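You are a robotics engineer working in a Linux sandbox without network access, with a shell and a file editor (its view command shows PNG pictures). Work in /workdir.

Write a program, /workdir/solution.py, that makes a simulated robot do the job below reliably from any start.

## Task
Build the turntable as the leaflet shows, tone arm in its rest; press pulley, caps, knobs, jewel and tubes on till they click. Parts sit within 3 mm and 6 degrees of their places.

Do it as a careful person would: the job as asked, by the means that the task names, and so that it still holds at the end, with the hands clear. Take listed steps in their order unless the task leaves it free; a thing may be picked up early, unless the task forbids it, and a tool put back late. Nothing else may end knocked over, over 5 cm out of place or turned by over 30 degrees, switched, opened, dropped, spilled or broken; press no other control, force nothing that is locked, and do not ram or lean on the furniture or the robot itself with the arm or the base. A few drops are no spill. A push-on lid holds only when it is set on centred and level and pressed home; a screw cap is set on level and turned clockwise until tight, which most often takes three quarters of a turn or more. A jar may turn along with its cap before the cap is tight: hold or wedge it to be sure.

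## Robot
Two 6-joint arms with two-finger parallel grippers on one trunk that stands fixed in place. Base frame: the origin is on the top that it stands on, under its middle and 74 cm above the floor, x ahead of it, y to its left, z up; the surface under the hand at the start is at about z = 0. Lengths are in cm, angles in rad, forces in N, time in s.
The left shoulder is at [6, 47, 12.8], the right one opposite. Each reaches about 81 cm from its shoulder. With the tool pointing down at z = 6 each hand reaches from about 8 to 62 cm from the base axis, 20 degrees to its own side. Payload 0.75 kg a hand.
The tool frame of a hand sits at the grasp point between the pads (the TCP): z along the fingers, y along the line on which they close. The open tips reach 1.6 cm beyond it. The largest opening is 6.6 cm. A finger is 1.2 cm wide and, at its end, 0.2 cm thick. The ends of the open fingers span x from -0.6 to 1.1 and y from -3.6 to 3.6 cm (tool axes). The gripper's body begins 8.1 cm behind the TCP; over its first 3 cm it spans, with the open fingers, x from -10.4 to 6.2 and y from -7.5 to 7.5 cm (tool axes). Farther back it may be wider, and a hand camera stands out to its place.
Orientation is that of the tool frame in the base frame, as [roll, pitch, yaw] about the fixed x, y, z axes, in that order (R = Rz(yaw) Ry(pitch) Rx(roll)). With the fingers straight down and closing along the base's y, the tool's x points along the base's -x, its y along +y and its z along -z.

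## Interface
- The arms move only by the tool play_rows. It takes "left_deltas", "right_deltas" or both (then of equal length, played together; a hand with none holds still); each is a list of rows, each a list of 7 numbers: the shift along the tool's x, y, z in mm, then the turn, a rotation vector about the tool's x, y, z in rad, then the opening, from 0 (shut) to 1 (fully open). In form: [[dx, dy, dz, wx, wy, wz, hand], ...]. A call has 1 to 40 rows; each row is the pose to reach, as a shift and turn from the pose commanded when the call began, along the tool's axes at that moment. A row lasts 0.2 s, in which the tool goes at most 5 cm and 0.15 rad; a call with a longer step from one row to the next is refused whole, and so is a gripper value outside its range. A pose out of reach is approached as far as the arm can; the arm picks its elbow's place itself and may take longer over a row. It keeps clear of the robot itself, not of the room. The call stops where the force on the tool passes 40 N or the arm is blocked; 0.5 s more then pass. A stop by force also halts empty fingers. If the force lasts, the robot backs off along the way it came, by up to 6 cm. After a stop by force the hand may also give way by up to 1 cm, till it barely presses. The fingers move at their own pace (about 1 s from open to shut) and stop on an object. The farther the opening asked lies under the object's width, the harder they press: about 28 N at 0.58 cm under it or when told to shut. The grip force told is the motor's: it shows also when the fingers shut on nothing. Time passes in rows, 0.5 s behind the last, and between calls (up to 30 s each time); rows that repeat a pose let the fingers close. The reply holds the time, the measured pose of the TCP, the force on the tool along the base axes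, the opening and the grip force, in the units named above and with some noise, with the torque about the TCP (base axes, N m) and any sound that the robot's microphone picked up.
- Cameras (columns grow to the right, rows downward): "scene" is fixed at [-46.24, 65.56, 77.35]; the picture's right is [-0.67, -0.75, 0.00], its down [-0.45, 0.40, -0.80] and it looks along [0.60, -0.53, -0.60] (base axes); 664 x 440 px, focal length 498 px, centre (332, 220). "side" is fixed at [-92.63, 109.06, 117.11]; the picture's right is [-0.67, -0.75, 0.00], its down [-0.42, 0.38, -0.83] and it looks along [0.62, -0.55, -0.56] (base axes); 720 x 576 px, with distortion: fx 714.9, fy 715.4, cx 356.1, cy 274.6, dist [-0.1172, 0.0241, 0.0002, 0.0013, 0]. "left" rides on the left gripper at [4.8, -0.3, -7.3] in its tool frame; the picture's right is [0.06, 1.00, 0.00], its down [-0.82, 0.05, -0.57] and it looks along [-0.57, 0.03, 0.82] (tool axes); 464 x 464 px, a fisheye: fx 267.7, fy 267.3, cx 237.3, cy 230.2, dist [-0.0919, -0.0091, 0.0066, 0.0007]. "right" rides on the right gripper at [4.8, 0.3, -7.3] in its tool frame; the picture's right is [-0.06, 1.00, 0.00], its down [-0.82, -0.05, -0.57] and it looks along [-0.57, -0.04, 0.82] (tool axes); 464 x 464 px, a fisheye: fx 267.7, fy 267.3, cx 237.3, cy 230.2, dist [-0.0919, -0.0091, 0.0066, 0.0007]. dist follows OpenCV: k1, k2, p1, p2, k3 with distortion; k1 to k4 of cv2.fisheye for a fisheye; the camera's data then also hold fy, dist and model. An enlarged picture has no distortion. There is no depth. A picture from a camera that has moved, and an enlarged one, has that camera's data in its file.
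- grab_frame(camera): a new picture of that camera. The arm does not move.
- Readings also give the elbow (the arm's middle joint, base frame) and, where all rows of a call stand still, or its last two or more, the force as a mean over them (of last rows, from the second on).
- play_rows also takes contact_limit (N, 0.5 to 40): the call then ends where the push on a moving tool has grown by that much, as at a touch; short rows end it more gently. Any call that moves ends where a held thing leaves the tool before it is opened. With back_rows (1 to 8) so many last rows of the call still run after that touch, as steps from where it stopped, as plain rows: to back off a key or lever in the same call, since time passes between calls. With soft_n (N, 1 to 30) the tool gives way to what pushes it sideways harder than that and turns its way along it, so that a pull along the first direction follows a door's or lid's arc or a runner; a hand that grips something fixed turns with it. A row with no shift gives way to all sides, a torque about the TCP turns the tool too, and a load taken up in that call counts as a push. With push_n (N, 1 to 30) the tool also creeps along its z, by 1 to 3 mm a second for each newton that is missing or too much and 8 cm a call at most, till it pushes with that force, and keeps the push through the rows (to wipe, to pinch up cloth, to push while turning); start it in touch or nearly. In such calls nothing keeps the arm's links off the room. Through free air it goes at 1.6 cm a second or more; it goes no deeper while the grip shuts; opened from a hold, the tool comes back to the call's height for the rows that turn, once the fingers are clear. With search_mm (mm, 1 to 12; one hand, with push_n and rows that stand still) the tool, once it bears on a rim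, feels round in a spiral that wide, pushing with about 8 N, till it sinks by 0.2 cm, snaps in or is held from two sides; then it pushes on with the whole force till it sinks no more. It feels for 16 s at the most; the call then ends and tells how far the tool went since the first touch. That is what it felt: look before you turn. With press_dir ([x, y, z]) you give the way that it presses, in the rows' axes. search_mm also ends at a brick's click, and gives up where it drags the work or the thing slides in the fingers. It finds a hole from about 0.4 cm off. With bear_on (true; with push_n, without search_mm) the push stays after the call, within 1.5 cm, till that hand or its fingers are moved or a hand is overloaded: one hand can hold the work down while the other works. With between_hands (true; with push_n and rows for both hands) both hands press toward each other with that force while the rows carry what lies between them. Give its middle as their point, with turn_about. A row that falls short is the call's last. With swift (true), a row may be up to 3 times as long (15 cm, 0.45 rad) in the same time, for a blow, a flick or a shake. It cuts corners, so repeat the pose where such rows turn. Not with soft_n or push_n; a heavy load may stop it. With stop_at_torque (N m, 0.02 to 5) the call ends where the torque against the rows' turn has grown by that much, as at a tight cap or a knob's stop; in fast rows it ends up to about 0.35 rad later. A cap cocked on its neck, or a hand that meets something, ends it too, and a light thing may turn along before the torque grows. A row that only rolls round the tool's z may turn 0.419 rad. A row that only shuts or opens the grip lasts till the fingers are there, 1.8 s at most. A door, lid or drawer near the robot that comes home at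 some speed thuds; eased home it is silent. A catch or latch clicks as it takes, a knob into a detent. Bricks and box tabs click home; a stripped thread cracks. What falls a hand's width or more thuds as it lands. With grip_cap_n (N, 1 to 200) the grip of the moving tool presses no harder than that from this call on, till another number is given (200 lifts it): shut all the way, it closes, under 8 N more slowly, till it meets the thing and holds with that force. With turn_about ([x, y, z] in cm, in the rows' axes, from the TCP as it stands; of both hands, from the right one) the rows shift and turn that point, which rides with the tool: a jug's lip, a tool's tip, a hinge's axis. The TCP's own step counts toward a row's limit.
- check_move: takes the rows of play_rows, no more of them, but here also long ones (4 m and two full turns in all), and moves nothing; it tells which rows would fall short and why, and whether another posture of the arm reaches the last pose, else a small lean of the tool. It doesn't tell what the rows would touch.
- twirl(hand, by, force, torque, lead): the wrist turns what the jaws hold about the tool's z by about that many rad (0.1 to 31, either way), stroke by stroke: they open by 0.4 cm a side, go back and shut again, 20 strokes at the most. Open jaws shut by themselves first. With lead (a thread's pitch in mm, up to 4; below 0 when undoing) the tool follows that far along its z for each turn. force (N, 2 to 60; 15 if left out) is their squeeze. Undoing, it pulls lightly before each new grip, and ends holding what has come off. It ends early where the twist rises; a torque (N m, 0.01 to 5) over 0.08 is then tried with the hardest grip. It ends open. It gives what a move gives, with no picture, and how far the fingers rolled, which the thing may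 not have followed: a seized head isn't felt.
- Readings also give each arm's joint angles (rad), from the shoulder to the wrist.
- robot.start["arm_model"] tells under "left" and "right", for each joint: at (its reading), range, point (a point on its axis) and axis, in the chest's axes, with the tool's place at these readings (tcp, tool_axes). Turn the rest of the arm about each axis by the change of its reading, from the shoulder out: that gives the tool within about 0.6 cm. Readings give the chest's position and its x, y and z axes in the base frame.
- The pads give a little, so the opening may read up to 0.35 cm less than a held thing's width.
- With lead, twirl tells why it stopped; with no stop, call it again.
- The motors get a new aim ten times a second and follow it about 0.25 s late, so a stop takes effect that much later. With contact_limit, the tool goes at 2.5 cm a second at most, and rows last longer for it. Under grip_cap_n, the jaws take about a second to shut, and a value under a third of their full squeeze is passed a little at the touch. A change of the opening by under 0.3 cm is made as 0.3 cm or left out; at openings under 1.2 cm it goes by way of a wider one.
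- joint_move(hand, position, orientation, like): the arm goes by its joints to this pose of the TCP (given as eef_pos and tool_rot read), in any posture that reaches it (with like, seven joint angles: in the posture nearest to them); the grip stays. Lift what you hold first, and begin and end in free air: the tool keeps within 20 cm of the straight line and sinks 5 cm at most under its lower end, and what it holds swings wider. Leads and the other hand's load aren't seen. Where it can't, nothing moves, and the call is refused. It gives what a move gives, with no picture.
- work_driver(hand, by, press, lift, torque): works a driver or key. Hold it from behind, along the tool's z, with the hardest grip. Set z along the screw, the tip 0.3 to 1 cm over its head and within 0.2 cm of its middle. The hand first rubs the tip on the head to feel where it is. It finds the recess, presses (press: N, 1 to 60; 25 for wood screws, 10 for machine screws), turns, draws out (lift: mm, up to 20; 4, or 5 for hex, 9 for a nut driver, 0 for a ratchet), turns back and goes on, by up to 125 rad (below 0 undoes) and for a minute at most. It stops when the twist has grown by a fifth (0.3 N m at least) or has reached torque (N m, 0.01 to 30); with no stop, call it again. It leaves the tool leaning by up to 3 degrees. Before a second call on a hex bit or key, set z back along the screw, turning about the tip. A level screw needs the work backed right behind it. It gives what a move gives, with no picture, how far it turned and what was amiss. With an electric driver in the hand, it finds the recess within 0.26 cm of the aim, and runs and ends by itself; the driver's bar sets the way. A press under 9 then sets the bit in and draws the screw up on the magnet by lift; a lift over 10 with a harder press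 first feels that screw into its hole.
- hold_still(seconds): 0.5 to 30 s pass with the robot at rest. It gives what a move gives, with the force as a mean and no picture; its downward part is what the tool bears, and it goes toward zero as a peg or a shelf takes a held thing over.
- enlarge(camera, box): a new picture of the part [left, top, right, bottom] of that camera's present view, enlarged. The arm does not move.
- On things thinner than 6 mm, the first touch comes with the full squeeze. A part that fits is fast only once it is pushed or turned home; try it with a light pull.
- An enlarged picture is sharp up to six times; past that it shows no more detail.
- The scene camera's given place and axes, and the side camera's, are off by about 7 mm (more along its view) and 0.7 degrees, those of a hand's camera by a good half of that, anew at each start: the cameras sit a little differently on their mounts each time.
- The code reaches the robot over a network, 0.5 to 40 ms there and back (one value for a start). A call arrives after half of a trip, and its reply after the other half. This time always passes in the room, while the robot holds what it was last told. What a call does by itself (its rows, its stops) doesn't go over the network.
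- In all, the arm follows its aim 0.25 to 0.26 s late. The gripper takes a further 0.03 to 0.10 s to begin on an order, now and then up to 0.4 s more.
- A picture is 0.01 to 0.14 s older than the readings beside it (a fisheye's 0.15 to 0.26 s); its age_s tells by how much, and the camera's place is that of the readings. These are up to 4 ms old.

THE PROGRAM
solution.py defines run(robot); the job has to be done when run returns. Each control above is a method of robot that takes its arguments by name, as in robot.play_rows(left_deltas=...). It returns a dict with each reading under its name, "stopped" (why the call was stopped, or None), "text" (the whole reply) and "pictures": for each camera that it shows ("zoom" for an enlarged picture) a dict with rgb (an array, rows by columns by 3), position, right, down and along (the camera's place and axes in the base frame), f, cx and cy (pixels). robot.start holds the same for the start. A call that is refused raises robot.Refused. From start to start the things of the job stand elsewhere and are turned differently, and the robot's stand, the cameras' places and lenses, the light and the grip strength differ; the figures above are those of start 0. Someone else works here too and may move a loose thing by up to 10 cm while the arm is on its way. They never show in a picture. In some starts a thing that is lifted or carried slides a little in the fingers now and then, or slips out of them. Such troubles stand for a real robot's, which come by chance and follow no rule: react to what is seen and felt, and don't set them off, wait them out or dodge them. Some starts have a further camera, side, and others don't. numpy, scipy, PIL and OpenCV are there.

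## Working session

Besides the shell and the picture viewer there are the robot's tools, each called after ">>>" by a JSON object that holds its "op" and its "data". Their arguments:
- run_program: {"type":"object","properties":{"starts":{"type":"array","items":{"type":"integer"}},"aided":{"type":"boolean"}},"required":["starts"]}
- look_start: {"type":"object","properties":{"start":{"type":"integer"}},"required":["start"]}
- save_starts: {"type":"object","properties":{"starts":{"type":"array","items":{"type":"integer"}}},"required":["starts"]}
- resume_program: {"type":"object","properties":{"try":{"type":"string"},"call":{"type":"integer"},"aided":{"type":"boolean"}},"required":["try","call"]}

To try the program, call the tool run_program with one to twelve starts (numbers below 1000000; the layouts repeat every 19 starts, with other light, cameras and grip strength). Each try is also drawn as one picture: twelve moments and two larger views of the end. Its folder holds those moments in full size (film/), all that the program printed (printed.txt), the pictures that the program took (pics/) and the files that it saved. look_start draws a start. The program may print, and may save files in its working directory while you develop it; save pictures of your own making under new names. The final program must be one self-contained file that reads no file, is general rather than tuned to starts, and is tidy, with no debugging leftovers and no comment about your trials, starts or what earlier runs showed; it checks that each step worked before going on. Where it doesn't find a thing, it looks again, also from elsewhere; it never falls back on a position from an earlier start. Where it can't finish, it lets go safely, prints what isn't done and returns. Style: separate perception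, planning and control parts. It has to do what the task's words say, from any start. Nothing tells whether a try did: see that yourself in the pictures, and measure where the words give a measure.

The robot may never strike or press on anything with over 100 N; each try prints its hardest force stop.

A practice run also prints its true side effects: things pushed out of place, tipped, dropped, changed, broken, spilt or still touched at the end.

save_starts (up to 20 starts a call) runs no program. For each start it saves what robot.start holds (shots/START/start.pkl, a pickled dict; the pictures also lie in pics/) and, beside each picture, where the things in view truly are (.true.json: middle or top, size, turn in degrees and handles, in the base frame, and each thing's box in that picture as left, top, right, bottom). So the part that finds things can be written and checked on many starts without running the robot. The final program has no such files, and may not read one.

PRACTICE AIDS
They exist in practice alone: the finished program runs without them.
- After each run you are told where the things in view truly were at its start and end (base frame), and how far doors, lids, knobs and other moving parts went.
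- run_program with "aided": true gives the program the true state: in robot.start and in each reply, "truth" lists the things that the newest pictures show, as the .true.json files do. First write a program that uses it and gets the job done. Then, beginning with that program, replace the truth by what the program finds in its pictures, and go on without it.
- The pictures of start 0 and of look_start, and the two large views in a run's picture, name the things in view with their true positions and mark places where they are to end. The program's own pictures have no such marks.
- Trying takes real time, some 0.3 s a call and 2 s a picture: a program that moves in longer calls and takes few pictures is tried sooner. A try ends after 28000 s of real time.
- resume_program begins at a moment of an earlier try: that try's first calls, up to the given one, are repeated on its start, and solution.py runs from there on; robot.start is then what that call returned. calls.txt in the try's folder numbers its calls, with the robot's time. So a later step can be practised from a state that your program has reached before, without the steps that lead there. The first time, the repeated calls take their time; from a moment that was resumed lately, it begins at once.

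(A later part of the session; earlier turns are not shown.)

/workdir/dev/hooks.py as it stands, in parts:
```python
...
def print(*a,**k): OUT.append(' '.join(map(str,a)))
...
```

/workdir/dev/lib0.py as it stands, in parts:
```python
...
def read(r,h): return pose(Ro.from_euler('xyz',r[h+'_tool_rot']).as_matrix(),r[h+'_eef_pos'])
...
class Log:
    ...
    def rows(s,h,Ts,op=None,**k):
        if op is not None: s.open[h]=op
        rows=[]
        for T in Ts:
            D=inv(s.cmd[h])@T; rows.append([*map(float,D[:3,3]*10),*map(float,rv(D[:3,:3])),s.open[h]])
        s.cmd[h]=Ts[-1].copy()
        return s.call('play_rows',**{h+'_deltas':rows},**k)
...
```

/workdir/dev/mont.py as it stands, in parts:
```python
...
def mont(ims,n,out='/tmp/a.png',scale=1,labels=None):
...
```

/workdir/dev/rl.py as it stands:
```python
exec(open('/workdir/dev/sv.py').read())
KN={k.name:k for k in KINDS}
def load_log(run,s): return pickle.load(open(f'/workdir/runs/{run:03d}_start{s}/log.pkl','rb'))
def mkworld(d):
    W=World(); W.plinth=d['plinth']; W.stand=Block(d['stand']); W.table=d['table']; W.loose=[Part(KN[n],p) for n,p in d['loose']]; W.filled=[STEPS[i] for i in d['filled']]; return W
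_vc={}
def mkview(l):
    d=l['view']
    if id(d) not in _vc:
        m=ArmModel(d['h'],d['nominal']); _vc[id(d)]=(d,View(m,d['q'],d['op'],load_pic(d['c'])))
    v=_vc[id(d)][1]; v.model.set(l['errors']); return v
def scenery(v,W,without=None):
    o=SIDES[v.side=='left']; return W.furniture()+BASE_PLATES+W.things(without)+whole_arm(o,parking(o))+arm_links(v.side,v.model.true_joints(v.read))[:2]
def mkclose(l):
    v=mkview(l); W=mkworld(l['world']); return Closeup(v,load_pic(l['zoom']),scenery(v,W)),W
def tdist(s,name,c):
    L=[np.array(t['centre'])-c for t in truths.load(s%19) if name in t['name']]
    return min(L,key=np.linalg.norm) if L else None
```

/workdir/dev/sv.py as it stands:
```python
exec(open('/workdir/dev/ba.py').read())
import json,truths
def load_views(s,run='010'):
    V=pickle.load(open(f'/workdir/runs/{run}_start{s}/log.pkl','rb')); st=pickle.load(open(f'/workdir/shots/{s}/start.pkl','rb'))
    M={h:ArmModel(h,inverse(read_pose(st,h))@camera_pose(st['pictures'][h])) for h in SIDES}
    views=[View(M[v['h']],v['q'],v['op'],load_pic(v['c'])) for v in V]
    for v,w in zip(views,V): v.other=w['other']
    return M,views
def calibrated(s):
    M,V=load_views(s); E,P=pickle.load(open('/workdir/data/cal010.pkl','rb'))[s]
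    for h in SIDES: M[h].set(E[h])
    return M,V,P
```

>>> {"op": "run_program", "data": {"starts": [0,1,3,4,5,6,7,8]}}

```text
start 0: the program ran to its end; ended at 1436 s after 1016 calls; force stops 0; side effects: none; picture: runs/015_start0/film.png
truly, at the start (base frame, cm): turntable plinth middle [18.4, 12.8, 5.5], turned 90.0 degrees; motor middle [17.5, 34.6, 2.3], turned -9.0 degrees; idler wheel middle [24.7, 34.5, 0.5], turned -135.0 degrees; thrust bearing middle [28.4, 52.9, 0.6], turned -111.0 degrees; drive drum middle [19.4, 49.2, 1.3], turned 63.0 degrees; platter middle [51.3, 42.2, 1.9], turned -96.0 degrees; counterweight middle [36.0, 5.9, 0.7], turned 77.0 degrees; arm rest middle [26.9, -30.4, 2.9], turned -171.0 degrees; arm pillar middle [47.6, -10.2, 2.9], turned 26.0 degrees; capacitor middle [47.5, -2.2, 1.9], turned 170.0 degrees; tone arm middle [46.9, -41.3, 1.6], turned 18.0 degrees; motor pulley middle [22.2, -48.4, 0.7], turned 68.0 degrees; idler cap middle [39.7, -10.5, 0.6], turned -20.0 degrees; spindle cap middle [22.2, -39.1, 0.7], turned 119.0 degrees; lamp jewel middle [26.4, -35.9, 0.7], turned 146.0 degrees; plain knob middle [25.7, -7.3, 0.9], turned -2.0 degrees
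truly, at the end (base frame, cm): turntable plinth middle [18.3, 12.8, 5.5], turned 91.0 degrees; motor middle [18.0, 0.0, 4.5], turned -39.0 degrees; thrust bearing middle [17.9, 5.8, 5.2], turned 144.0 degrees; drive drum middle [18.0, 5.8, 7.0], turned -14.0 degrees; platter middle [17.9, 5.8, 8.1], turned 180.0 degrees; counterweight middle [9.4, 19.0, 11.0], turned 122.0 degrees; arm rest middle [21.7, 19.1, 7.5], turned -89.0 degrees; arm pillar middle [12.7, 19.0, 7.5], turned 10.0 degrees; capacitor middle [9.5, 13.9, 6.5], turned -143.0 degrees; tone arm middle [18.2, 19.0, 10.1], turned 90.0 degrees; motor pulley middle [18.0, 0.0, 6.5], turned 172.0 degrees; idler cap middle [16.0, 1.6, 7.5], turned 24.0 degrees; spindle cap middle [17.9, 5.8, 10.8], turned 136.0 degrees; lamp jewel middle [27.3, 14.7, 5.5], turned -130.0 degrees; plain knob middle [22.0, 26.6, 5.7], turned 43.0 degrees; plain knob middle [26.4, 26.7, 5.7], turned -130.0 degrees
The turntable is built.

start 1: the program ran to its end; ended at 1001 s after 610 calls; force stops 1, the hardest at 52 N; side effects: none; picture: runs/015_start1/film.png
truly, at the start (base frame, cm): turntable plinth middle [31.6, -2.3, 5.5], turned -92.0 degrees; motor middle [23.4, 26.9, 2.3], turned -127.0 degrees; idler wheel middle [14.6, 2.2, 0.5], turned 172.0 degrees; thrust bearing middle [16.2, 26.1, 0.6], turned -74.0 degrees; drive drum middle [16.9, 35.8, 1.3], turned 58.0 degrees; platter middle [41.1, 33.9, 1.9], turned -103.0 degrees; counterweight middle [8.5, -15.9, 0.7], turned 97.0 degrees; arm rest middle [55.0, -29.9, 2.9], turned -40.0 degrees; arm pillar middle [35.4, -32.5, 2.9], turned 100.0 degrees; capacitor middle [9.5, -20.4, 1.9], turned 125.0 degrees; tone arm middle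 [24.4, -40.0, 1.6], turned -171.0 degrees; motor pulley middle [8.4, -34.3, 0.7], turned 110.0 degrees; idler cap middle [34.4, -51.9, 0.6], turned 56.0 degrees; spindle cap middle [60.2, -29.3, 0.7], turned -126.0 degrees; lamp jewel middle [44.7, -24.7, 0.7], turned 111.0 degrees; plain knob middle [41.3, -29.6, 0.9], turned 76.0 degrees
truly, at the end (base frame, cm): turntable plinth middle [31.6, -2.3, 5.5], turned -93.0 degrees; motor middle [32.7, 10.4, 4.5], turned -144.0 degrees; idler wheel middle [34.6, 8.6, 6.5], turned 169.0 degrees; thrust bearing middle [32.5, 4.6, 5.2], turned -93.0 degrees; drive drum middle [32.4, 4.7, 7.0], turned 24.0 degrees; platter middle [32.4, 4.7, 8.1], turned -151.0 degrees; counterweight middle [40.1, -8.9, 11.0], turned 21.0 degrees; arm rest middle [27.8, -8.4, 7.5], turned 87.0 degrees; arm pillar middle [36.7, -8.8, 7.5], turned 129.0 degrees; capacitor middle [40.3, -3.9, 6.5], turned 91.0 degrees; tone arm middle [31.3, -8.6, 10.1], turned -92.0 degrees; motor pulley middle [32.7, 10.4, 6.5], turned -125.0 degrees; spindle cap middle [32.4, 4.6, 10.8], turned 171.0 degrees; lamp jewel middle [22.5, -3.7, 5.5], turned 167.0 degrees; plain knob middle [24.0, 13.0, 5.7], turned 117.0 degrees; plain knob middle [22.7, -15.7, 5.7], turned -65.0 degrees
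The turntable is built.

start 3: the program ran to its end; ended at 1232 s after 1377 calls; force stops 0; side effects: none; picture: runs/015_start3/film.png
truly, at the start (base frame, cm): turntable plinth middle [30.0, 13.2, 5.5], turned -88.0 degrees; motor middle [13.0, 11.6, 2.3], turned -114.0 degrees; idler wheel middle [8.5, 35.1, 0.5], turned -22.0 degrees; thrust bearing middle [13.9, 69.9, 0.6], turned 71.0 degrees; drive drum middle [10.0, 26.0, 1.3], turned -65.0 degrees; platter middle [32.1, 55.2, 1.9], turned 12.0 degrees; counterweight middle [28.1, -16.4, 0.7], turned -57.0 degrees; arm rest middle [36.4, -10.7, 2.9], turned -108.0 degrees; arm pillar middle [17.4, -35.7, 2.9], turned -147.0 degrees; capacitor middle [43.6, -11.9, 1.9], turned 98.0 degrees; tone arm middle [22.1, -7.5, 1.6], turned -93.0 degrees; motor pulley middle [34.5, -17.0, 0.7], turned 150.0 degrees; idler cap middle [54.2, -16.2, 0.6], turned 130.0 degrees; spindle cap middle [15.7, -27.4, 0.7], turned -48.0 degrees; lamp jewel middle [20.0, -22.0, 0.7], turned 141.0 degrees; plain knob middle [8.4, 4.4, 0.9], turned 167.0 degrees
truly, at the end (base frame, cm): turntable plinth middle [30.0, 13.2, 5.5], turned -88.0 degrees; motor middle [30.1, 26.0, 4.5], turned -100.0 degrees; idler wheel middle [32.0, 24.4, 6.5], turned 55.0 degrees; thrust bearing middle [30.2, 20.2, 5.2], turned -47.0 degrees; drive drum middle [30.3, 20.2, 7.0], turned -64.0 degrees; platter middle [30.2, 20.2, 8.1], turned -50.0 degrees; counterweight middle [39.4, 8.4, 5.3], turned 19.0 degrees; arm rest middle [26.7, 6.8, 7.5], turned -88.0 degrees; arm pillar middle [37.4, 5.0, 7.5], turned 118.0 degrees; capacitor middle [38.9, 12.3, 6.5], turned 99.0 degrees; tone arm middle [29.6,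 7.0, 9.3], turned -59.0 degrees; motor pulley middle [30.1, 26.0, 6.5], turned -4.0 degrees; idler cap middle [32.1, 24.4, 7.5], turned 175.0 degrees; spindle cap middle [30.3, 20.2, 10.8], turned -91.0 degrees; lamp jewel middle [21.1, 11.1, 5.5], turned 145.0 degrees; plain knob middle [26.7, -0.8, 5.7], turned -164.0 degrees
The turntable is built.

start 4: the program ran to its end; ended at 1104 s after 1200 calls; force stops 1, the hardest at 45 N; side effects: none; picture: runs/015_start4/film.png
truly, at the start (base frame, cm): turntable plinth middle [32.3, 10.2, 5.5], turned -91.0 degrees; motor middle [19.8, 53.1, 2.3], turned 27.0 degrees; idler wheel middle [16.9, 30.5, 0.5], turned 99.0 degrees; thrust bearing middle [16.5, 60.0, 0.6], turned -35.0 degrees; drive drum middle [27.1, 42.6, 1.3], turned -82.0 degrees; platter middle [48.2, 42.0, 1.9], turned 177.0 degrees; counterweight middle [14.1, -2.9, 0.7], turned -59.0 degrees; arm rest middle [44.5, -18.7, 2.9], turned 179.0 degrees; arm pillar middle [9.8, -24.6, 2.9], turned -119.0 degrees; capacitor middle [14.6, -33.2, 1.9], turned -84.0 degrees; tone arm middle [32.7, -18.3, 1.6], turned 56.0 degrees; motor pulley middle [37.2, -33.5, 0.7], turned -163.0 degrees; idler cap middle [16.2, -20.5, 0.6], turned -30.0 degrees; spindle cap middle [13.0, -16.1, 0.7], turned 111.0 degrees; lamp jewel middle [23.7, -48.3, 0.7], turned -19.0 degrees; plain knob middle [48.9, -13.1, 0.9], turned -180.0 degrees
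truly, at the end (base frame, cm): turntable plinth middle [32.2, 10.2, 5.5], turned -92.0 degrees; motor middle [33.1, 22.9, 4.5], turned -64.0 degrees; idler wheel middle [35.0, 21.3, 6.5], turned 82.0 degrees; thrust bearing middle [32.9, 17.1, 5.2], turned -154.0 degrees; platter middle [32.9, 17.2, 8.1], turned 129.0 degrees; counterweight middle [41.0, 3.7, 11.0], turned -105.0 degrees; arm rest middle [28.6, 4.0, 7.5], turned -92.0 degrees; arm pillar middle [37.5, 3.8, 7.5], turned 149.0 degrees; capacitor middle [41.0, 8.7, 6.5], turned 125.0 degrees; tone arm middle [32.1, 3.9, 10.1], turned -91.0 degrees; motor pulley middle [33.1, 22.9, 6.5], turned -131.0 degrees; idler cap middle [35.0, 21.2, 7.5], turned -49.0 degrees; spindle cap middle [32.9, 17.1, 10.8], turned -11.0 degrees; lamp jewel middle [23.2, 8.6, 5.5], turned -96.0 degrees; plain knob middle [23.7, -3.4, 5.7], turned 102.0 degrees; plain knob middle [24.3, 25.3, 5.7], turned -175.0 degrees
The turntable is built.

start 5: the program ran to its end; ended at 140 s after 102 calls; force stops 0; side effects: none; picture: runs/015_start5/film.png
truly, at the start (base frame, cm): turntable plinth middle [31.7, -4.7, 5.5], turned -160.0 degrees; motor middle [8.3, 34.5, 2.3], turned -125.0 degrees; idler wheel middle [27.0, 43.7, 0.5], turned -177.0 degrees; thrust bearing middle [15.7, 22.9, 0.6], turned -32.0 degrees; drive drum middle [42.2, 45.4, 1.3], turned 101.0 degrees; platter middle [34.7, 26.2, 1.9], turned -82.0 degrees; counterweight middle [33.5, -43.6, 0.7], turned -118.0 degrees; arm rest middle [26.4, -49.7, 2.9], turned 9.0 degrees; arm pillar middle [27.7, -56.2, 2.9], turned -79.0 degrees; capacitor middle [33.0, -32.3, 1.9], turned 84.0 degrees; tone arm middle [33.5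, -23.8, 1.6], turned -90.0 degrees; motor pulley middle [20.8, -43.2, 0.7], turned -142.0 degrees; idler cap middle [21.8, -54.8, 0.6], turned -118.0 degrees; spindle cap middle [31.3, -27.7, 0.7], turned -153.0 degrees; lamp jewel middle [40.8, -41.5, 0.7], turned 120.0 degrees; plain knob middle [45.7, -32.6, 0.9], turned -56.0 degrees
truly, at the end (base frame, cm): turntable plinth middle [31.7, -4.7, 5.5], turned -160.0 degrees; motor middle [8.3, 34.5, 2.3], turned -125.0 degrees; idler wheel middle [27.0, 43.7, 0.5], turned -177.0 degrees; thrust bearing middle [15.7, 22.9, 0.6], turned -32.0 degrees; drive drum middle [42.2, 45.4, 1.3], turned 101.0 degrees; platter middle [34.7, 26.2, 1.9], turned -82.0 degrees; counterweight middle [33.5, -43.6, 0.7], turned -118.0 degrees; arm rest middle [26.4, -49.7, 2.9], turned 9.0 degrees; arm pillar middle [27.7, -56.2, 2.9], turned -79.0 degrees; capacitor middle [33.0, -32.3, 1.9], turned 84.0 degrees; tone arm middle [33.5, -23.8, 1.6], turned -90.0 degrees; motor pulley middle [20.8, -43.2, 0.7], turned -142.0 degrees; idler cap middle [21.8, -54.8, 0.6], turned -118.0 degrees; spindle cap middle [31.3, -27.7, 0.7], turned -153.0 degrees; lamp jewel middle [40.8, -41.5, 0.7], turned 120.0 degrees; plain knob middle [45.7, -32.6, 0.9], turned -56.0 degrees
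Not fitted: motor, motor pulley, idler wheel, thrust bearing, drive drum, idler cap, lamp jewel, knob, knob, knob, capacitor, tube, tube, tube, platte

start 6: the program ran to its end; ended at 1151 s after 628 calls; force stops 0; side effects: none; picture: runs/015_start6/film.png
truly, at the start (base frame, cm): turntable plinth middle [27.7, 1.6, 5.5], turned -90.0 degrees; motor middle [43.7, 4.3, 2.3], turned -121.0 degrees; idler wheel middle [45.0, 21.0, 0.5], turned -161.0 degrees; thrust bearing middle [12.7, 17.6, 0.6], turned 155.0 degrees; drive drum middle [20.2, 45.6, 1.3], turned 72.0 degrees; platter middle [51.9, 36.8, 1.9], turned -78.0 degrees; counterweight middle [22.3, -29.3, 0.7], turned 117.0 degrees; arm rest middle [23.3, -55.6, 2.9], turned -122.0 degrees; arm pillar middle [35.4, -59.1, 2.9], turned 58.0 degrees; capacitor middle [46.6, -31.2, 1.9], turned 40.0 degrees; tone arm middle [22.4, -19.5, 1.6], turned -92.0 degrees; motor pulley middle [24.8, -34.2, 0.7], turned 94.0 degrees; spindle cap middle [27.1, -25.7, 0.7], turned -121.0 degrees; lamp jewel middle [23.1, -49.6, 0.7], turned 137.0 degrees; plain knob middle [34.7, -27.3, 0.9], turned -105.0 degrees; plain knob middle [22.5, -38.0, 0.9], turned 14.0 degrees
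truly, at the end (base frame, cm): turntable plinth middle [27.6, 1.3, 5.5], turned -90.0 degrees; motor middle [28.1, 14.2, 4.5], turned -141.0 degrees; idler wheel middle [30.0, 12.5, 6.5], turned 154.0 degrees; thrust bearing middle [28.1, 8.4, 5.2], turned 170.0 degrees; drive drum middle [28.1, 8.3, 7.0], turned -3.0 degrees; platter middle [28.1, 8.3, 8.1], turned -123.0 degrees; counterweight middle [36.5, -4.9, 11.0], turned 88.0 degrees; arm rest middle [24.1, -4.9, 7.5], turned -90.0 degrees; arm pillar middle [33.1, -4.8, 7.5], turned 133.0 degrees; capacitor middle [36.4, 0.1, 6.5], turned 84.0 degrees; tone arm middle [27.6, -4.8, 10.1], turned -90.0 degrees; motor pulley middle [28.1, 14.2, 6.5], turned 143.0 degrees; spindle cap middle [28.1, 8.3, 10.8], turned -91.0 degrees; lamp jewel middle [18.6, -0.5, 5.5], turned -118.0 degrees; plain knob middle [19.5, -12.5, 5.7], turned -61.0 degrees; plain knob middle [23.9, -12.5, 5.7], turned 44.0 degrees
The turntable is built.

start 7: the program ran to its end; ended at 1020 s after 1342 calls; force stops 0; side effects: none; picture: runs/015_start7/film.png
truly, at the start (base frame, cm): turntable plinth middle [32.0, 8.0, 5.5], turned -90.0 degrees; motor middle [21.1, 49.0, 2.3], turned -122.0 degrees; idler wheel middle [12.6, 26.1, 0.5], turned -95.0 degrees; thrust bearing middle [18.6, 40.3, 0.6], turned 65.0 degrees; drive drum middle [10.9, 18.4, 1.3], turned -74.0 degrees; platter middle [40.6, 44.0, 1.9], turned 41.0 degrees; counterweight middle [12.7, -26.4, 0.7], turned -100.0 degrees; arm rest middle [17.9, -3.0, 2.9], turned -141.0 degrees; arm pillar middle [24.4, -15.4, 2.9], turned -176.0 degrees; capacitor middle [55.7, -27.4, 1.9], turned -103.0 degrees; tone arm middle [45.8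, 3.4, 1.6], turned -180.0 degrees; motor pulley middle [9.9, 12.3, 0.7], turned 38.0 degrees; idler cap middle [43.1, -30.7, 0.6], turned -44.0 degrees; spindle cap middle [10.6, -17.9, 0.7], turned -53.0 degrees; lamp jewel middle [15.8, -16.5, 0.7], turned -109.0 degrees; plain knob middle [33.2, -19.3, 0.9], turned 51.0 degrees
truly, at the end (base frame, cm): turntable plinth middle [32.0, 8.0, 5.5], turned -90.0 degrees; motor middle [32.5, 20.7, 4.5], turned 163.0 degrees; idler wheel middle [34.5, 19.1, 6.5], turned -95.0 degrees; thrust bearing middle [32.5, 15.0, 5.2], turned 20.0 degrees; drive drum middle [32.5, 15.0, 7.0], turned -75.0 degrees; platter middle [32.5, 15.0, 8.1], turned 0.0 degrees; counterweight middle [12.7, -26.4, 0.7], turned -100.0 degrees; arm rest middle [28.5, 1.8, 7.5], turned -90.0 degrees; arm pillar middle [37.5, 1.8, 7.5], turned -174.0 degrees; capacitor middle [40.8, 6.7, 6.5], turned -58.0 degrees; tone arm middle [45.8, 3.4, 1.6], turned -180.0 degrees; motor pulley middle [32.5, 20.7, 6.5], turned 81.0 degrees; spindle cap middle [32.5, 15.0, 10.9], turned -9.0 degrees; lamp jewel middle [23.0, 6.2, 5.5], turned -99.0 degrees; plain knob middle [28.2, -5.8, 5.7], turned 66.0 degrees; plain knob middle [23.7, 22.9, 5.7], turned -138.0 degrees
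Not fitted: tone arm, counterweight

start 8: the program ran to its end; ended at 1006 s after 633 calls; force stops 0; side effects: none; picture: runs/015_start8/film.png
truly, at the start (base frame, cm): turntable plinth middle [25.2, 0.2, 5.5], turned 180.0 degrees; motor middle [25.6, 17.2, 2.3], turned 148.0 degrees; idler wheel middle [16.5, 25.7, 0.5], turned 45.0 degrees; thrust bearing middle [3.2, 28.1, 0.6], turned 14.0 degrees; drive drum middle [20.4, 55.2, 1.3], turned -24.0 degrees; platter middle [34.5, 36.6, 1.9], turned 154.0 degrees; counterweight middle [13.6, -24.5, 0.7], turned -68.0 degrees; arm rest middle [24.4, -23.9, 2.9], turned 179.0 degrees; arm pillar middle [20.7, -42.3, 2.9], turned -117.0 degrees; capacitor middle [31.4, -23.8, 1.9], turned 173.0 degrees; tone arm middle [34.3, -14.8, 1.6], turned -91.0 degrees; motor pulley middle [42.2, -32.0, 0.7], turned 38.0 degrees; idler cap middle [35.1, -29.4, 0.6], turned -49.0 degrees; spindle cap middle [35.4, -35.4, 0.7], turned 122.0 degrees; lamp jewel middle [26.9, -20.0, 0.7], turned -102.0 degrees; plain knob middle [42.4, -20.4, 0.9], turned 162.0 degrees
truly, at the end (base frame, cm): turntable plinth middle [25.2, 0.2, 5.5], turned -180.0 degrees; motor middle [37.9, -0.3, 4.5], turned -138.0 degrees; idler wheel middle [36.3, -2.3, 6.5], turned 150.0 degrees; thrust bearing middle [32.2, -0.3, 5.2], turned 59.0 degrees; drive drum middle [32.2, -0.3, 7.0], turned -114.0 degrees; platter middle [32.2, -0.3, 8.1], turned 109.0 degrees; counterweight middle [19.1, -8.7, 11.0], turned -68.0 degrees; arm rest middle [19.0, 3.6, 7.5], turned 180.0 degrees; arm pillar middle [19.0, -5.4, 7.5], turned -57.0 degrees; capacitor middle [24.0, -8.6, 6.5], turned -172.0 degrees; tone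 arm middle [19.0, 0.1, 10.1], turned -180.0 degrees; idler cap middle [36.3, -2.3, 7.5], turned -92.0 degrees; spindle cap middle [32.2, -0.3, 10.8], turned 168.0 degrees; lamp jewel middle [23.4, 9.2, 5.5], turned -101.0 degrees; plain knob middle [40.1, 8.5, 5.7], turned -124.0 degrees; plain knob middle [11.4, 8.3, 5.7], turned 138.0 degrees
The turntable is built.
```

```bash
cd /workdir; cat runs/015_start5/dev.txt | cut -c1-200; echo; sed -n '/^18 tone/,$p' runs/015_start3/dev.txt | cut -c1-200; echo;  sed -n '/^17 arm/,$p' runs/015_start7/dev.txt | cut -c1-200; echo; grep -h -E "trying|  !|jump|search" runs/015_start*/dev.txt | cut -c1-150
```

```text
 search 20 -> [] calls 28
0 motor call 57
Stopped: the motor cannot be reached.
Not fitted: motor, motor pulley, idler wheel, thrust bearing, drive drum, idler cap, lamp jewel, knob, knob, knob, capacitor, tube, tube, tube, platter, spindle cap, arm rest, arm pillar, tone arm, co

18 tone arm call 1323
 move left -90 -12 seat [21.99, -7.56, 1.52] cost 2.04 cpu 0
 hover 0.6 [21.64, -7.47, 1.67]
 held 0.46 [0.11, -0.01, -0.21] [-0.0, -1.0, -1.0]
 down [0.05, 0.01, 2.14] [1.24, 0.04] [-0.02, 0.04]
 press 0,0,3 (-2,4,4)  -1,1,2 (-32,9,-52)  1,0,0 (-34,15,-52)  
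 after 0.37 [-0.0, 0.01, 0.28] [-2.0, 2.0, -0.0]
19 counterweight call 1343
 move right 0 0 relay [28.0, -16.23, 0.66] cost 2.13 cpu 5
 hover 0.52 [27.86, -16.29, 0.65]
   ! 1352 put_down stopped in row 7 (right hand): the held thing left the tool; the commanded pose is now the None
counterweight: the right hand does not hold the part; trying again
   jump right 1355 [-0.12, -0.68, -0.74, 0.07, 0.11, -0.04]
 search ['counterweight'] -> [] calls 7
 move left 0 30 seat [27.51, -16.15, 0.65] cost 2.32 cpu 7
 hover 0.71 [27.49, -16.39, 0.76]
 held 0.51 [-0.01, -0.03, -0.05] [-0.0, -0.0, 0.0]
 down [0.01, -0.05, 2.01] [1.06, 0.08] [0.2, 0.14]
 press 0,0,3 (20,14,8)  1,0,1 (-60,2,-72)  -1,1,-1 (-61,6,-78)  
 after 0.04 [-0.0, -0.0, -0.28] [0.0, -0.0, -0.0]
The turntable is built.

17 arm pillar call 1322
 move right 0 12 seat [24.15, -15.27, 2.92] cost 1.18 cpu 1
 hover 0.61 [24.16, -15.24, 2.88]
 held 0.58 [-0.01, -0.01, -0.04] [0.0, -0.0, -0.0]
 down [-0.01, 0.02, 2.49] [1.73, 0.66, 0.1] [-0.0, -0.01]
 press 6,10,-1 (0,-1,10)  -1,-3,4 (-2,-1,9)  -5,-8,-1 (2,2,36)  
 after 0.6 [0.01, 0.0, 0.05] [0.0, 0.0, -0.0]
18 tone arm call 1341
Stopped: the tone arm cannot be reached.
Not fitted: tone arm, counterweight

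 search 20 -> [] calls 33
   jump right 619 [-0.21, -0.77, -0.88, 0.29, -0.3, -0.0]
 search 20 -> [] calls 34
   ! 435 press_home stopped in row 3 (right hand): the force on the tool passed its limit at 52 N (the reading None
   jump right 439 [-0.12, -0.99, -0.42, 0.09, 0.07, -0.74]
 search 20 -> [] calls 32
   ! 88 insert stopped in row 8 (left hand): the held thing left the tool; the commanded pose is now the  None
motor: the left hand does not hold the part; trying again
   jump left 91 [-0.04, 0.09, -0.41, 0.06, 0.08, 0.06]
 search ['motor'] -> [] calls 5
   ! 1352 put_down stopped in row 7 (right hand): the held thing left the tool; the commanded pose is now the None
counterweight: the right hand does not hold the part; trying again
   jump right 1355 [-0.12, -0.68, -0.74, 0.07, 0.11, -0.04]
 search ['counterweight'] -> [] calls 7
 search 20 -> [] calls 31
 search ['tube'] -> [] calls 3
   ! 1024 press_home stopped in row 2 (right hand): the force on the tool passed its limit at 45 N (the reading None
   jump right 1028 [-0.11, -0.82, -0.36, 0.14, -0.31, -0.19]
 search 20 -> [] calls 28
 search 20 -> [] calls 31
 search ['motor'] -> [] calls 3
   ! 97 insert stopped in row 6 (left hand): the held thing left the tool; the commanded pose is now the  None
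motor: the left hand does not hold the part; trying again
   jump left 100 [-0.0, -0.89, -0.82, 0.05, 0.23, -0.0]
 search ['motor'] -> [] calls 5
   jump right 271 [-0.44, -0.22, -0.97, -0.9, -0.05, -0.1]
   ! 479 put_down stopped in row 11 (right hand): the held thing left the tool; the commanded pose is now th thud
tube: the right hand does not hold the part; trying again
   jump right 482 [-0.02, -0.69, -0.5, -0.14, 0.0, 0.01]
 search ['tube'] -> [] calls 5
   jump left 503 [-0.12, -0.84, -0.95, 0.18, 0.3, -0.03]
 search 20 -> [] calls 39
 search 20 -> [] calls 38
   jump left 500 [0.17, -2.48, -0.88, 0.01, 0.13, 0.46]
```

```bash
cd /workdir && grep -h -A3 " poke" runs/015_start*/dev.txt | grep -E "poke|press" | cut -c1-330 | sed 's/Poke(side=//; s/spin=0, //' | paste - - | cut -c1-360 | head -40
```

```text
 poke 'right', tilt=0)	 press 1,3,6 (5,9,23)  0,2,9 (4,8,22)  0,-1,14 (3,4,20)  0,3,19 (3,5,20)  0,3,22 (3,9,9) snap 0,2,0 (5,7,11)  CLICK
 poke 'left', tilt=0)	 press 0,-3,10 (9,-10,27)  0,2,8 (8,-7,28)  0,0,15 (6,-2,25)  2,-3,21 (5,-3,23)  0,3,20 (-1,-4,16) snap -2,6,-1 (-5,8,16)  CLICK
 poke 'left', tilt=0)	 press 0,0,5 (1,-15,21)  0,1,6 (0,-15,20)  0,1,14 (-2,-12,12) snap -1,2,-1 (-2,-12,12)  CLICK
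 poke 'left', tilt=0)	 press 0,-2,9 (6,-2,24)  1,0,10 (6,0,24)  1,-2,14 (5,-1,23)  5,-2,20 (3,-1,22)  1,0,22 (1,-2,21)  3,-1,25 (7,2,12) snap 1,0,1 (6,1,13)  CLICK
 poke 'left', tilt=0)	 press 1,0,9 (3,-7,22)  2,0,11 (3,-7,22)  2,-1,18 (2,-6,21)  1,0,19 (2,-5,21)  2,0,22 (0,-2,12) snap 1,0,1 (0,-2,12)  CLICK
 poke 'left', tilt=0)	 press 1,-2,9 (-1,-13,28)  0,0,10 (-2,-10,27)  1,-4,15 (-4,-11,19) snap -1,2,0 (-4,-11,19)  CLICK
 poke 'left', tilt=0)	 press -4,4,5 (4,2,17)  -3,4,9 (3,2,15)  1,0,15 (3,1,14)  0,0,20 (3,1,13)  2,0,22 (3,-2,3) snap -3,5,-1 (2,0,15)  CLICK
 poke 'left', tilt=0)	 press -1,2,3 (-1,7,25)  4,-3,12 (-1,5,24)  3,-4,16 (0,6,23)  1,0,18 (0,5,22)  4,-4,26 (-6,11,10) snap 2,-2,1 (-6,10,12)  CLICK
 poke 'right', tilt=0)	 press -1,-2,6 (-1,-2,22)  0,0,10 (0,-3,21)  0,1,18 (1,-4,19)  0,-1,19 (0,-5,19)  0,0,24 (-2,-6,6) snap 0,0,1 (-3,-5,7)  CLICK
 poke 'right', tilt=0)	 press 0,1,5 (3,4,25)  -2,-1,7 (-2,-5,23)  0,0,15 (2,-7,21)  -1,0,17 (2,-6,12) snap -2,-3,-2 (-4,-13,11)  CLICK
 poke 'left', tilt=0)	 press 3,-7,10 (6,5,21)  2,-2,9 (6,5,20)  3,-4,17 (6,4,19)  0,2,19 (4,5,18)  3,-5,24 (0,4,8) snap -1,2,-1 (0,5,10)  CLICK
 poke 'left', tilt=0)	 press 1,0,7 (10,-6,20)  0,0,8 (9,-5,19)  2,-2,15 (10,-4,18)  0,2,19 (8,-4,15)  1,0,21 (3,-2,8) snap 1,-1,2 (7,-3,11)  CLICK
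 poke 'left', tilt=0)	 press 1,0,3 (-6,0,11)  -1,2,10 (-9,0,4)  0,1,14 (-8,1,-4) snap 0,0,1 (-8,2,-3)  CLICK
 poke 'left', tilt=0)	 press 0,-1,5 (-1,-5,20)  1,0,9 (-1,-5,18)  0,-1,15 (-4,-5,15)  0,0,19 (0,-3,8) snap 0,1,0 (1,-2,9)  CLICK
 poke 'left', tilt=0)	 press 1,-3,7 (-2,-1,12)  3,-2,12 (-4,-2,10)  0,0,15 (-4,-2,9)  4,-3,22 (1,1,1) snap 3,-2,0 (1,0,2)  CLICK
 poke 'left', tilt=0)	 press 0,-1,6 (8,-6,23)  2,0,7 (7,-5,23)  2,0,15 (5,-4,22)  2,-1,19 (3,-4,21)  4,-2,23 (6,-4,10) snap 0,0,0 (3,-2,11)  CLICK
 poke 'left', tilt=0)	 press 0,-2,6 (-5,-3,10)  -2,5,7 (-6,-2,9)  0,1,15 (-9,-3,-3) snap 2,-4,1 (-9,-4,-3)  CLICK
 poke 'right', tilt=0)	 press 2,3,6 (0,11,24)  1,3,11 (9,4,22)  1,2,14 (6,3,13) snap 1,3,2 (5,5,14)  CLICK
 poke 'left', tilt=0)	 press 2,0,8 (4,-8,27)  1,-2,10 (4,-8,27)  2,-3,14 (0,-8,26)  3,-3,19 (0,-8,24)  2,0,21 (1,-2,16) snap -1,1,-1 (1,-2,17)  CLICK
 poke 'left', tilt=0)	 press 0,-3,10 (8,-3,30)  1,0,10 (8,-2,30)  1,-1,14 (8,-3,29)  1,0,17 (7,-4,20) snap 0,0,1 (6,-5,21)  CLICK
 poke 'left', tilt=0)	 press 0,-3,11 (19,2,22)  2,0,11 (19,2,22)  2,-1,15 (20,3,21)  2,0,19 (18,5,13) snap -1,0,0 (17,4,13)  CLICK
 poke 'right', tilt=0)	 press 0,0,8 (3,6,23)  -2,-2,9 (3,4,23)  0,0,15 (7,1,20)  0,0,20 (1,4,13) snap 0,0,0 (1,3,14)  CLICK
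 poke 'left', tilt=0)	 press 0,0,7 (1,7,29)  2,0,9 (3,6,28)  0,0,14 (4,7,17) snap 0,0,-1 (1,12,17)  CLICK
 poke 'left', tilt=0)	 press 2,-2,8 (8,-4,18)  0,0,11 (7,-3,16)  3,-2,16 (6,-1,15)  0,0,18 (1,0,13)  1,0,21 (4,-2,6) snap 1,-1,2 (5,-3,9)  CLICK
 poke 'left', tilt=0)	 press 0,-2,11 (2,-3,22)  0,0,11 (2,-4,21)  0,1,15 (0,-4,20)  1,0,20 (-1,-5,19)  2,0,23 (-1,-4,9) snap -1,3,0 (-10,11,12)  CLICK
 poke 'right', tilt=0)	 press -1,0,4 (-1,6,20)  -1,-2,8 (-2,6,18)  -1,0,15 (-2,4,17)  0,3,22 (-1,4,17)  0,3,22 (-6,5,5) snap 1,3,3 (-6,4,5)  CLICK
 poke 'left', tilt=0)	 press 4,-4,7 (11,-6,20)  5,-5,2 (8,2,19)  -4,6,3 (0,10,21)  0,0,10 (6,5,17)  1,-1,13 (5,5,17)  3,-4,16 (5,6,15)  1,0,20 (5,8,14)  -4,7,18 (7,6,4) snap -7,10,-3 (-3,20,14)  CLICK
 poke 'right', tilt=0)	 press 10,12,2 (0,2,24)  0,0,8 (-1,2,26)  -2,-5,12 (-1,0,26)  -4,-4,16 (-1,0,26)  0,0,21 (1,4,17) snap 0,-2,-1 (-1,0,13)  CLICK
 poke 'left', tilt=0)	 press 3,-2,6 (1,0,19)  5,-5,13 (0,1,17)  1,-2,14 (0,1,17)  -1,2,18 (-5,3,4) snap 5,-5,2 (-4,3,6)  CLICK
 poke 'right', tilt=0)	 press 7,12,1 (-6,7,45)  2,5,0 (0,-15,48)  -3,-4,0 (-3,-34,32)  -5,-8,4 (0,-31,27)  -4,-6,10 (0,-31,27)  -1,0,17 (-1,-32,26)  -1,-1,22 (3,-40,16) snap 2,4,0 (-3,-35,13)  CLICK
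```

```bash
cd /workdir && sed -n '/^16 arm/,/^18 tone/p' runs/015_start3/dev.txt | cut -c1-200; cat > /tmp/t.py <<'E'
exec(open('/workdir/dev/rl.py').read())
L=load_log(15,3); ims=[];lab=[]
for l in L:
    if l['what']=='look' and l['step'] in(17,18,19) and l['phase'] in('insert','check_fitted'):
        ims.append(cv2.imdecode(l['view']['c']['png'],1)); lab.append(f"{l['step']} {l['phase']}")
mont(ims,3,labels=lab,scale=.85)
E
python3 /tmp/t.py
```

```text
16 arm rest call 1279
 move right 0 12 seat [36.03, -10.6, 2.91] cost 1.18 cpu 0
 hover 0.53 [36.22, -10.48, 2.88]
 held 0.37 [-0.01, -0.05, 0.0] [0.0, 1.0, -0.0]
 down [0.08, 0.14, 2.2] [1.06, 0.02] [-0.01, 0.09]
 press 0,1,3 (-1,9,2)  0,6,10 (1,9,-1)  0,0,0 (1,8,-1)  
 after 0.35 [0.01, 0.0, 0.05] [-0.0, 1.0, -0.0]
17 arm pillar call 1300
 move right 0 -20 seat [17.25, -35.49, 2.88] cost 1.59 cpu 1
 hover 0.63 [17.26, -35.69, 2.91]
 held 0.62 [-0.03, -0.04, -0.1] [-0.0, -0.0, -0.0]
 down [0.12, 0.18, 2.69] [2.22, 2.38, 2.13, 1.6, 0.23] [1.53, -0.79]
 press -4,-13,0 (153,-79,23)  5,4,10 (153,-80,8)  -7,-11,-2 (154,-81,36)  
 after 0.06 [0.0, 0.0, -0.01] [-0.0, 0.0, -0.0]
18 tone arm call 1323
```

View /tmp/a.png

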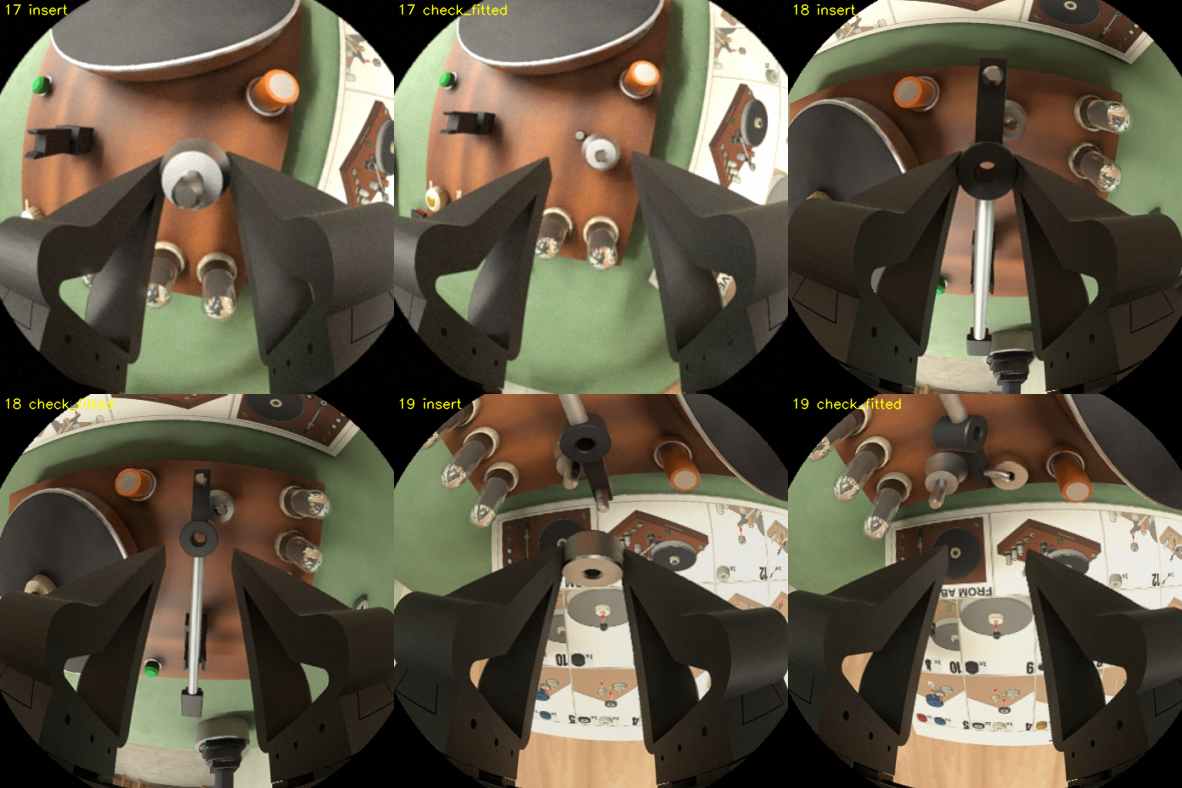

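```bash
cd /workdir && cat > dev/st.py <<'E'
import re,sys,glob,ast,numpy as np,collections
runs=sys.argv[1:]; rows=[]; after=collections.defaultdict(list); hov=collections.defaultdict(list); held=collections.defaultdict(list)
for r in runs:
  for f in sorted(glob.glob(f'/workdir/runs/{r}_start*/dev.txt')):
    for line in open(f):
        m=re.match(r'(\d+) (.*) call',line)
        if m: name=m[2]
        if line.startswith(' move'): mv=' '.join(line.split()[1:4])
        if line.startswith(' down'):
            a,b,c=[ast.literal_eval(x) for x in re.findall(r'\[.*?\]',line)]; rows.append((f.split('/')[-2],name,mv,a,b,c))
        if line.startswith(' after'):
            a,b=[ast.literal_eval(x) for x in re.findall(r'\[.*?\]',line)[:2]]; after[name].append((float(line.split()[1]),a[2],np.hypot(*b[:2])))
        if line.startswith(' hover'): hov[name].append(float(line.split()[1]))
        if line.startswith(' held'): held[name].append(float(line.split()[1]))
e=np.array([np.hypot(*r[3][:2]) for r in rows]); print('n',len(e),'start miss pct',np.percentile(e,[50,90,97,100]).round(2),'end',np.percentile([np.hypot(*r[5]) for r in rows],[50,90,97,100]).round(2))
for r in rows:
    h=[r[3][2]]+r[4]
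    if any(a-b<0.2 for a,b in zip(h,h[1:])) or np.hypot(*r[5])>0.3: print(*r)
for k,v in after.items():
    v=np.array(v); print(k.ljust(14),'after',np.sort(v[:,0])[:4],'dz',np.sort(v[:,1])[[0,-2,-1]],'tilt',np.sort(v[:,2])[-2:].round(),'hover',np.sort(hov[k])[:3],'held',np.sort(held[k])[:3])
E
python3 dev/st.py 015
```

```text
n 143 start miss pct [0.05 0.12 0.22 0.36] end [0.06 0.17 0.75 1.72]
015_start0 capacitor right 0 12 [-0.0, -0.07, 1.47] [1.08, 1.08, 1.19, 1.15] [0.77, -0.61]
015_start0 capacitor right 0 12 [0.02, -0.03, 1.36] [0.66, 0.39, 0.99, 1.23, 1.08] [0.75, -0.23]
015_start1 tube right 0 50 [0.02, -0.15, 0.99] [0.49, 0.46, 0.19] [0.01, -0.06]
015_start1 tube right 0 50 [0.05, 0.06, 1.21] [0.48, 0.39] [0.19, -0.03]
015_start1 counterweight right 0 0 [-0.01, 0.06, 1.9] [1.0, 0.3, 0.03] [0.24, -0.25]
015_start3 arm pillar right 0 -20 [0.12, 0.18, 2.69] [2.22, 2.38, 2.13, 1.6, 0.23] [1.53, -0.79]
015_start4 motor left 0 0 [-0.03, 0.02, 2.64] [2.07, 1.17, 0.9, 0.29, 0.13] [0.03, -0.04]
015_start4 capacitor right 0 -30 [-0.06, 0.04, 1.06] [0.28, 0.45, 0.01] [0.12, -0.11]
015_start6 knob right 0 20 [0.04, 0.1, 1.82] [0.9, 1.0, 1.27, 0.63, 0.66, 1.32, 1.28, 0.86, 0.67, 0.69, 0.68, 0.63, 0.69, 0.84, 0.88, 0.8] [-1.17, -0.32]
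015_start6 knob right 0 20 [-0.01, -0.06, 1.4] [0.88, 0.94, 1.04, 0.92] [0.44, -0.47]
015_start6 knob right 0 20 [-0.02, -0.01, 1.36] [0.82, 1.06, 0.77, 0.98, 1.11, 1.13, 0.94] [-1.18, -0.25]
015_start7 platter left 0 0 [-0.05, 0.03, 2.81] [2.55, 1.77, 0.98, 0.25, 0.02] [-0.04, 0.35]
015_start8 motor left 0 0 [0.17, 0.02, 3.03] [2.3, 2.44, 2.23, 1.96, 0.91, 0.14] [-0.08, -0.08]
015_start8 motor pulley right 0 0 [0.11, 0.07, 1.23] [0.97, 1.22, 1.07, 0.56, -0.0] [0.04, -0.23]
motor          after [0.51 0.55 0.56 0.56] dz [0.01 0.28 0.33] tilt [1. 1.] hover [0.1  0.62 0.62] held [0.47 0.49 0.51]
motor pulley   after [0.56 0.62 0.62 0.63] dz [-0.18  0.09  0.15] tilt [1. 1.] hover [0.67 0.71 0.73] held [0.15 0.42 0.44]
idler wheel    after [0.52 0.53 0.55 0.57] dz [-0.    0.11  0.14] tilt [1. 2.] hover [0.74 0.78 0.8 ] held [0.55 0.55 0.56]
thrust bearing after [0.6  0.62 0.64 0.68] dz [-0.07  0.09  0.16] tilt [1. 1.] hover [0.67 0.68 0.68] held [0.47 0.52 0.53]
drive drum     after [0.55 0.57 0.59 0.6 ] dz [0.02 0.06 0.06] tilt [1. 1.] hover [0.66 0.68 0.68] held [0.46 0.57 0.6 ]
idler cap      after [0.59 0.6  0.62 0.63] dz [-0.05  0.18  0.23] tilt [1. 1.] hover [0.67 0.69 0.71] held [0.38 0.43 0.45]
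lamp jewel     after [0.25 0.52 0.55 0.57] dz [-0.13  0.07  0.08] tilt [1. 1.] hover [0.58 0.68 0.69] held [0.41 0.43 0.44]
knob           after [0.54 0.58 0.59 0.59] dz [-0.01  0.18  0.18] tilt [1. 1.] hover [0.65 0.68 0.7 ] held [0.41 0.43 0.43]
capacitor      after [0.56 0.57 0.59 0.59] dz [-0.    0.08  0.11] tilt [1. 1.] hover [0.71 0.74 0.74] held [0.4  0.51 0.53]
tube           after [0.23 0.26 0.31 0.32] dz [-0.03  0.15  0.18] tilt [1. 1.] hover [0.1  0.47 0.48] held [0.38 0.43 0.43]
platter        after [0.51 0.62 0.66 0.69] dz [-0.25  0.03  0.03] tilt [1. 1.] hover [0.78 0.78 0.78] held [0.6  0.63 0.63]
spindle cap    after [0.47 0.47 0.54 0.59] dz [0.01 0.19 0.22] tilt [1. 1.] hover [0.61 0.62 0.66] held [0.38 0.45 0.45]
arm rest       after [0.28 0.32 0.35 0.36] dz [-0.09  0.05  0.15] tilt [1. 1.] hover [0.53 0.55 0.57] held [0.37 0.37 0.37]
arm pillar     after [0.06 0.45 0.53 0.54] dz [-0.01  0.11  0.14] tilt [1. 1.] hover [0.59 0.61 0.63] held [0.43 0.47 0.48]
tone arm       after [0.37 0.5  0.54 0.54] dz [-0.02  0.15  0.28] tilt [2. 3.] hover [0.58 0.6  0.63] held [0.42 0.46 0.46]
counterweight  after [0.04 0.42 0.46 0.47] dz [-0.28  0.42  0.54] tilt [1. 1.] hover [0.52 0.64 0.65] held [0.5  0.51 0.52]
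```

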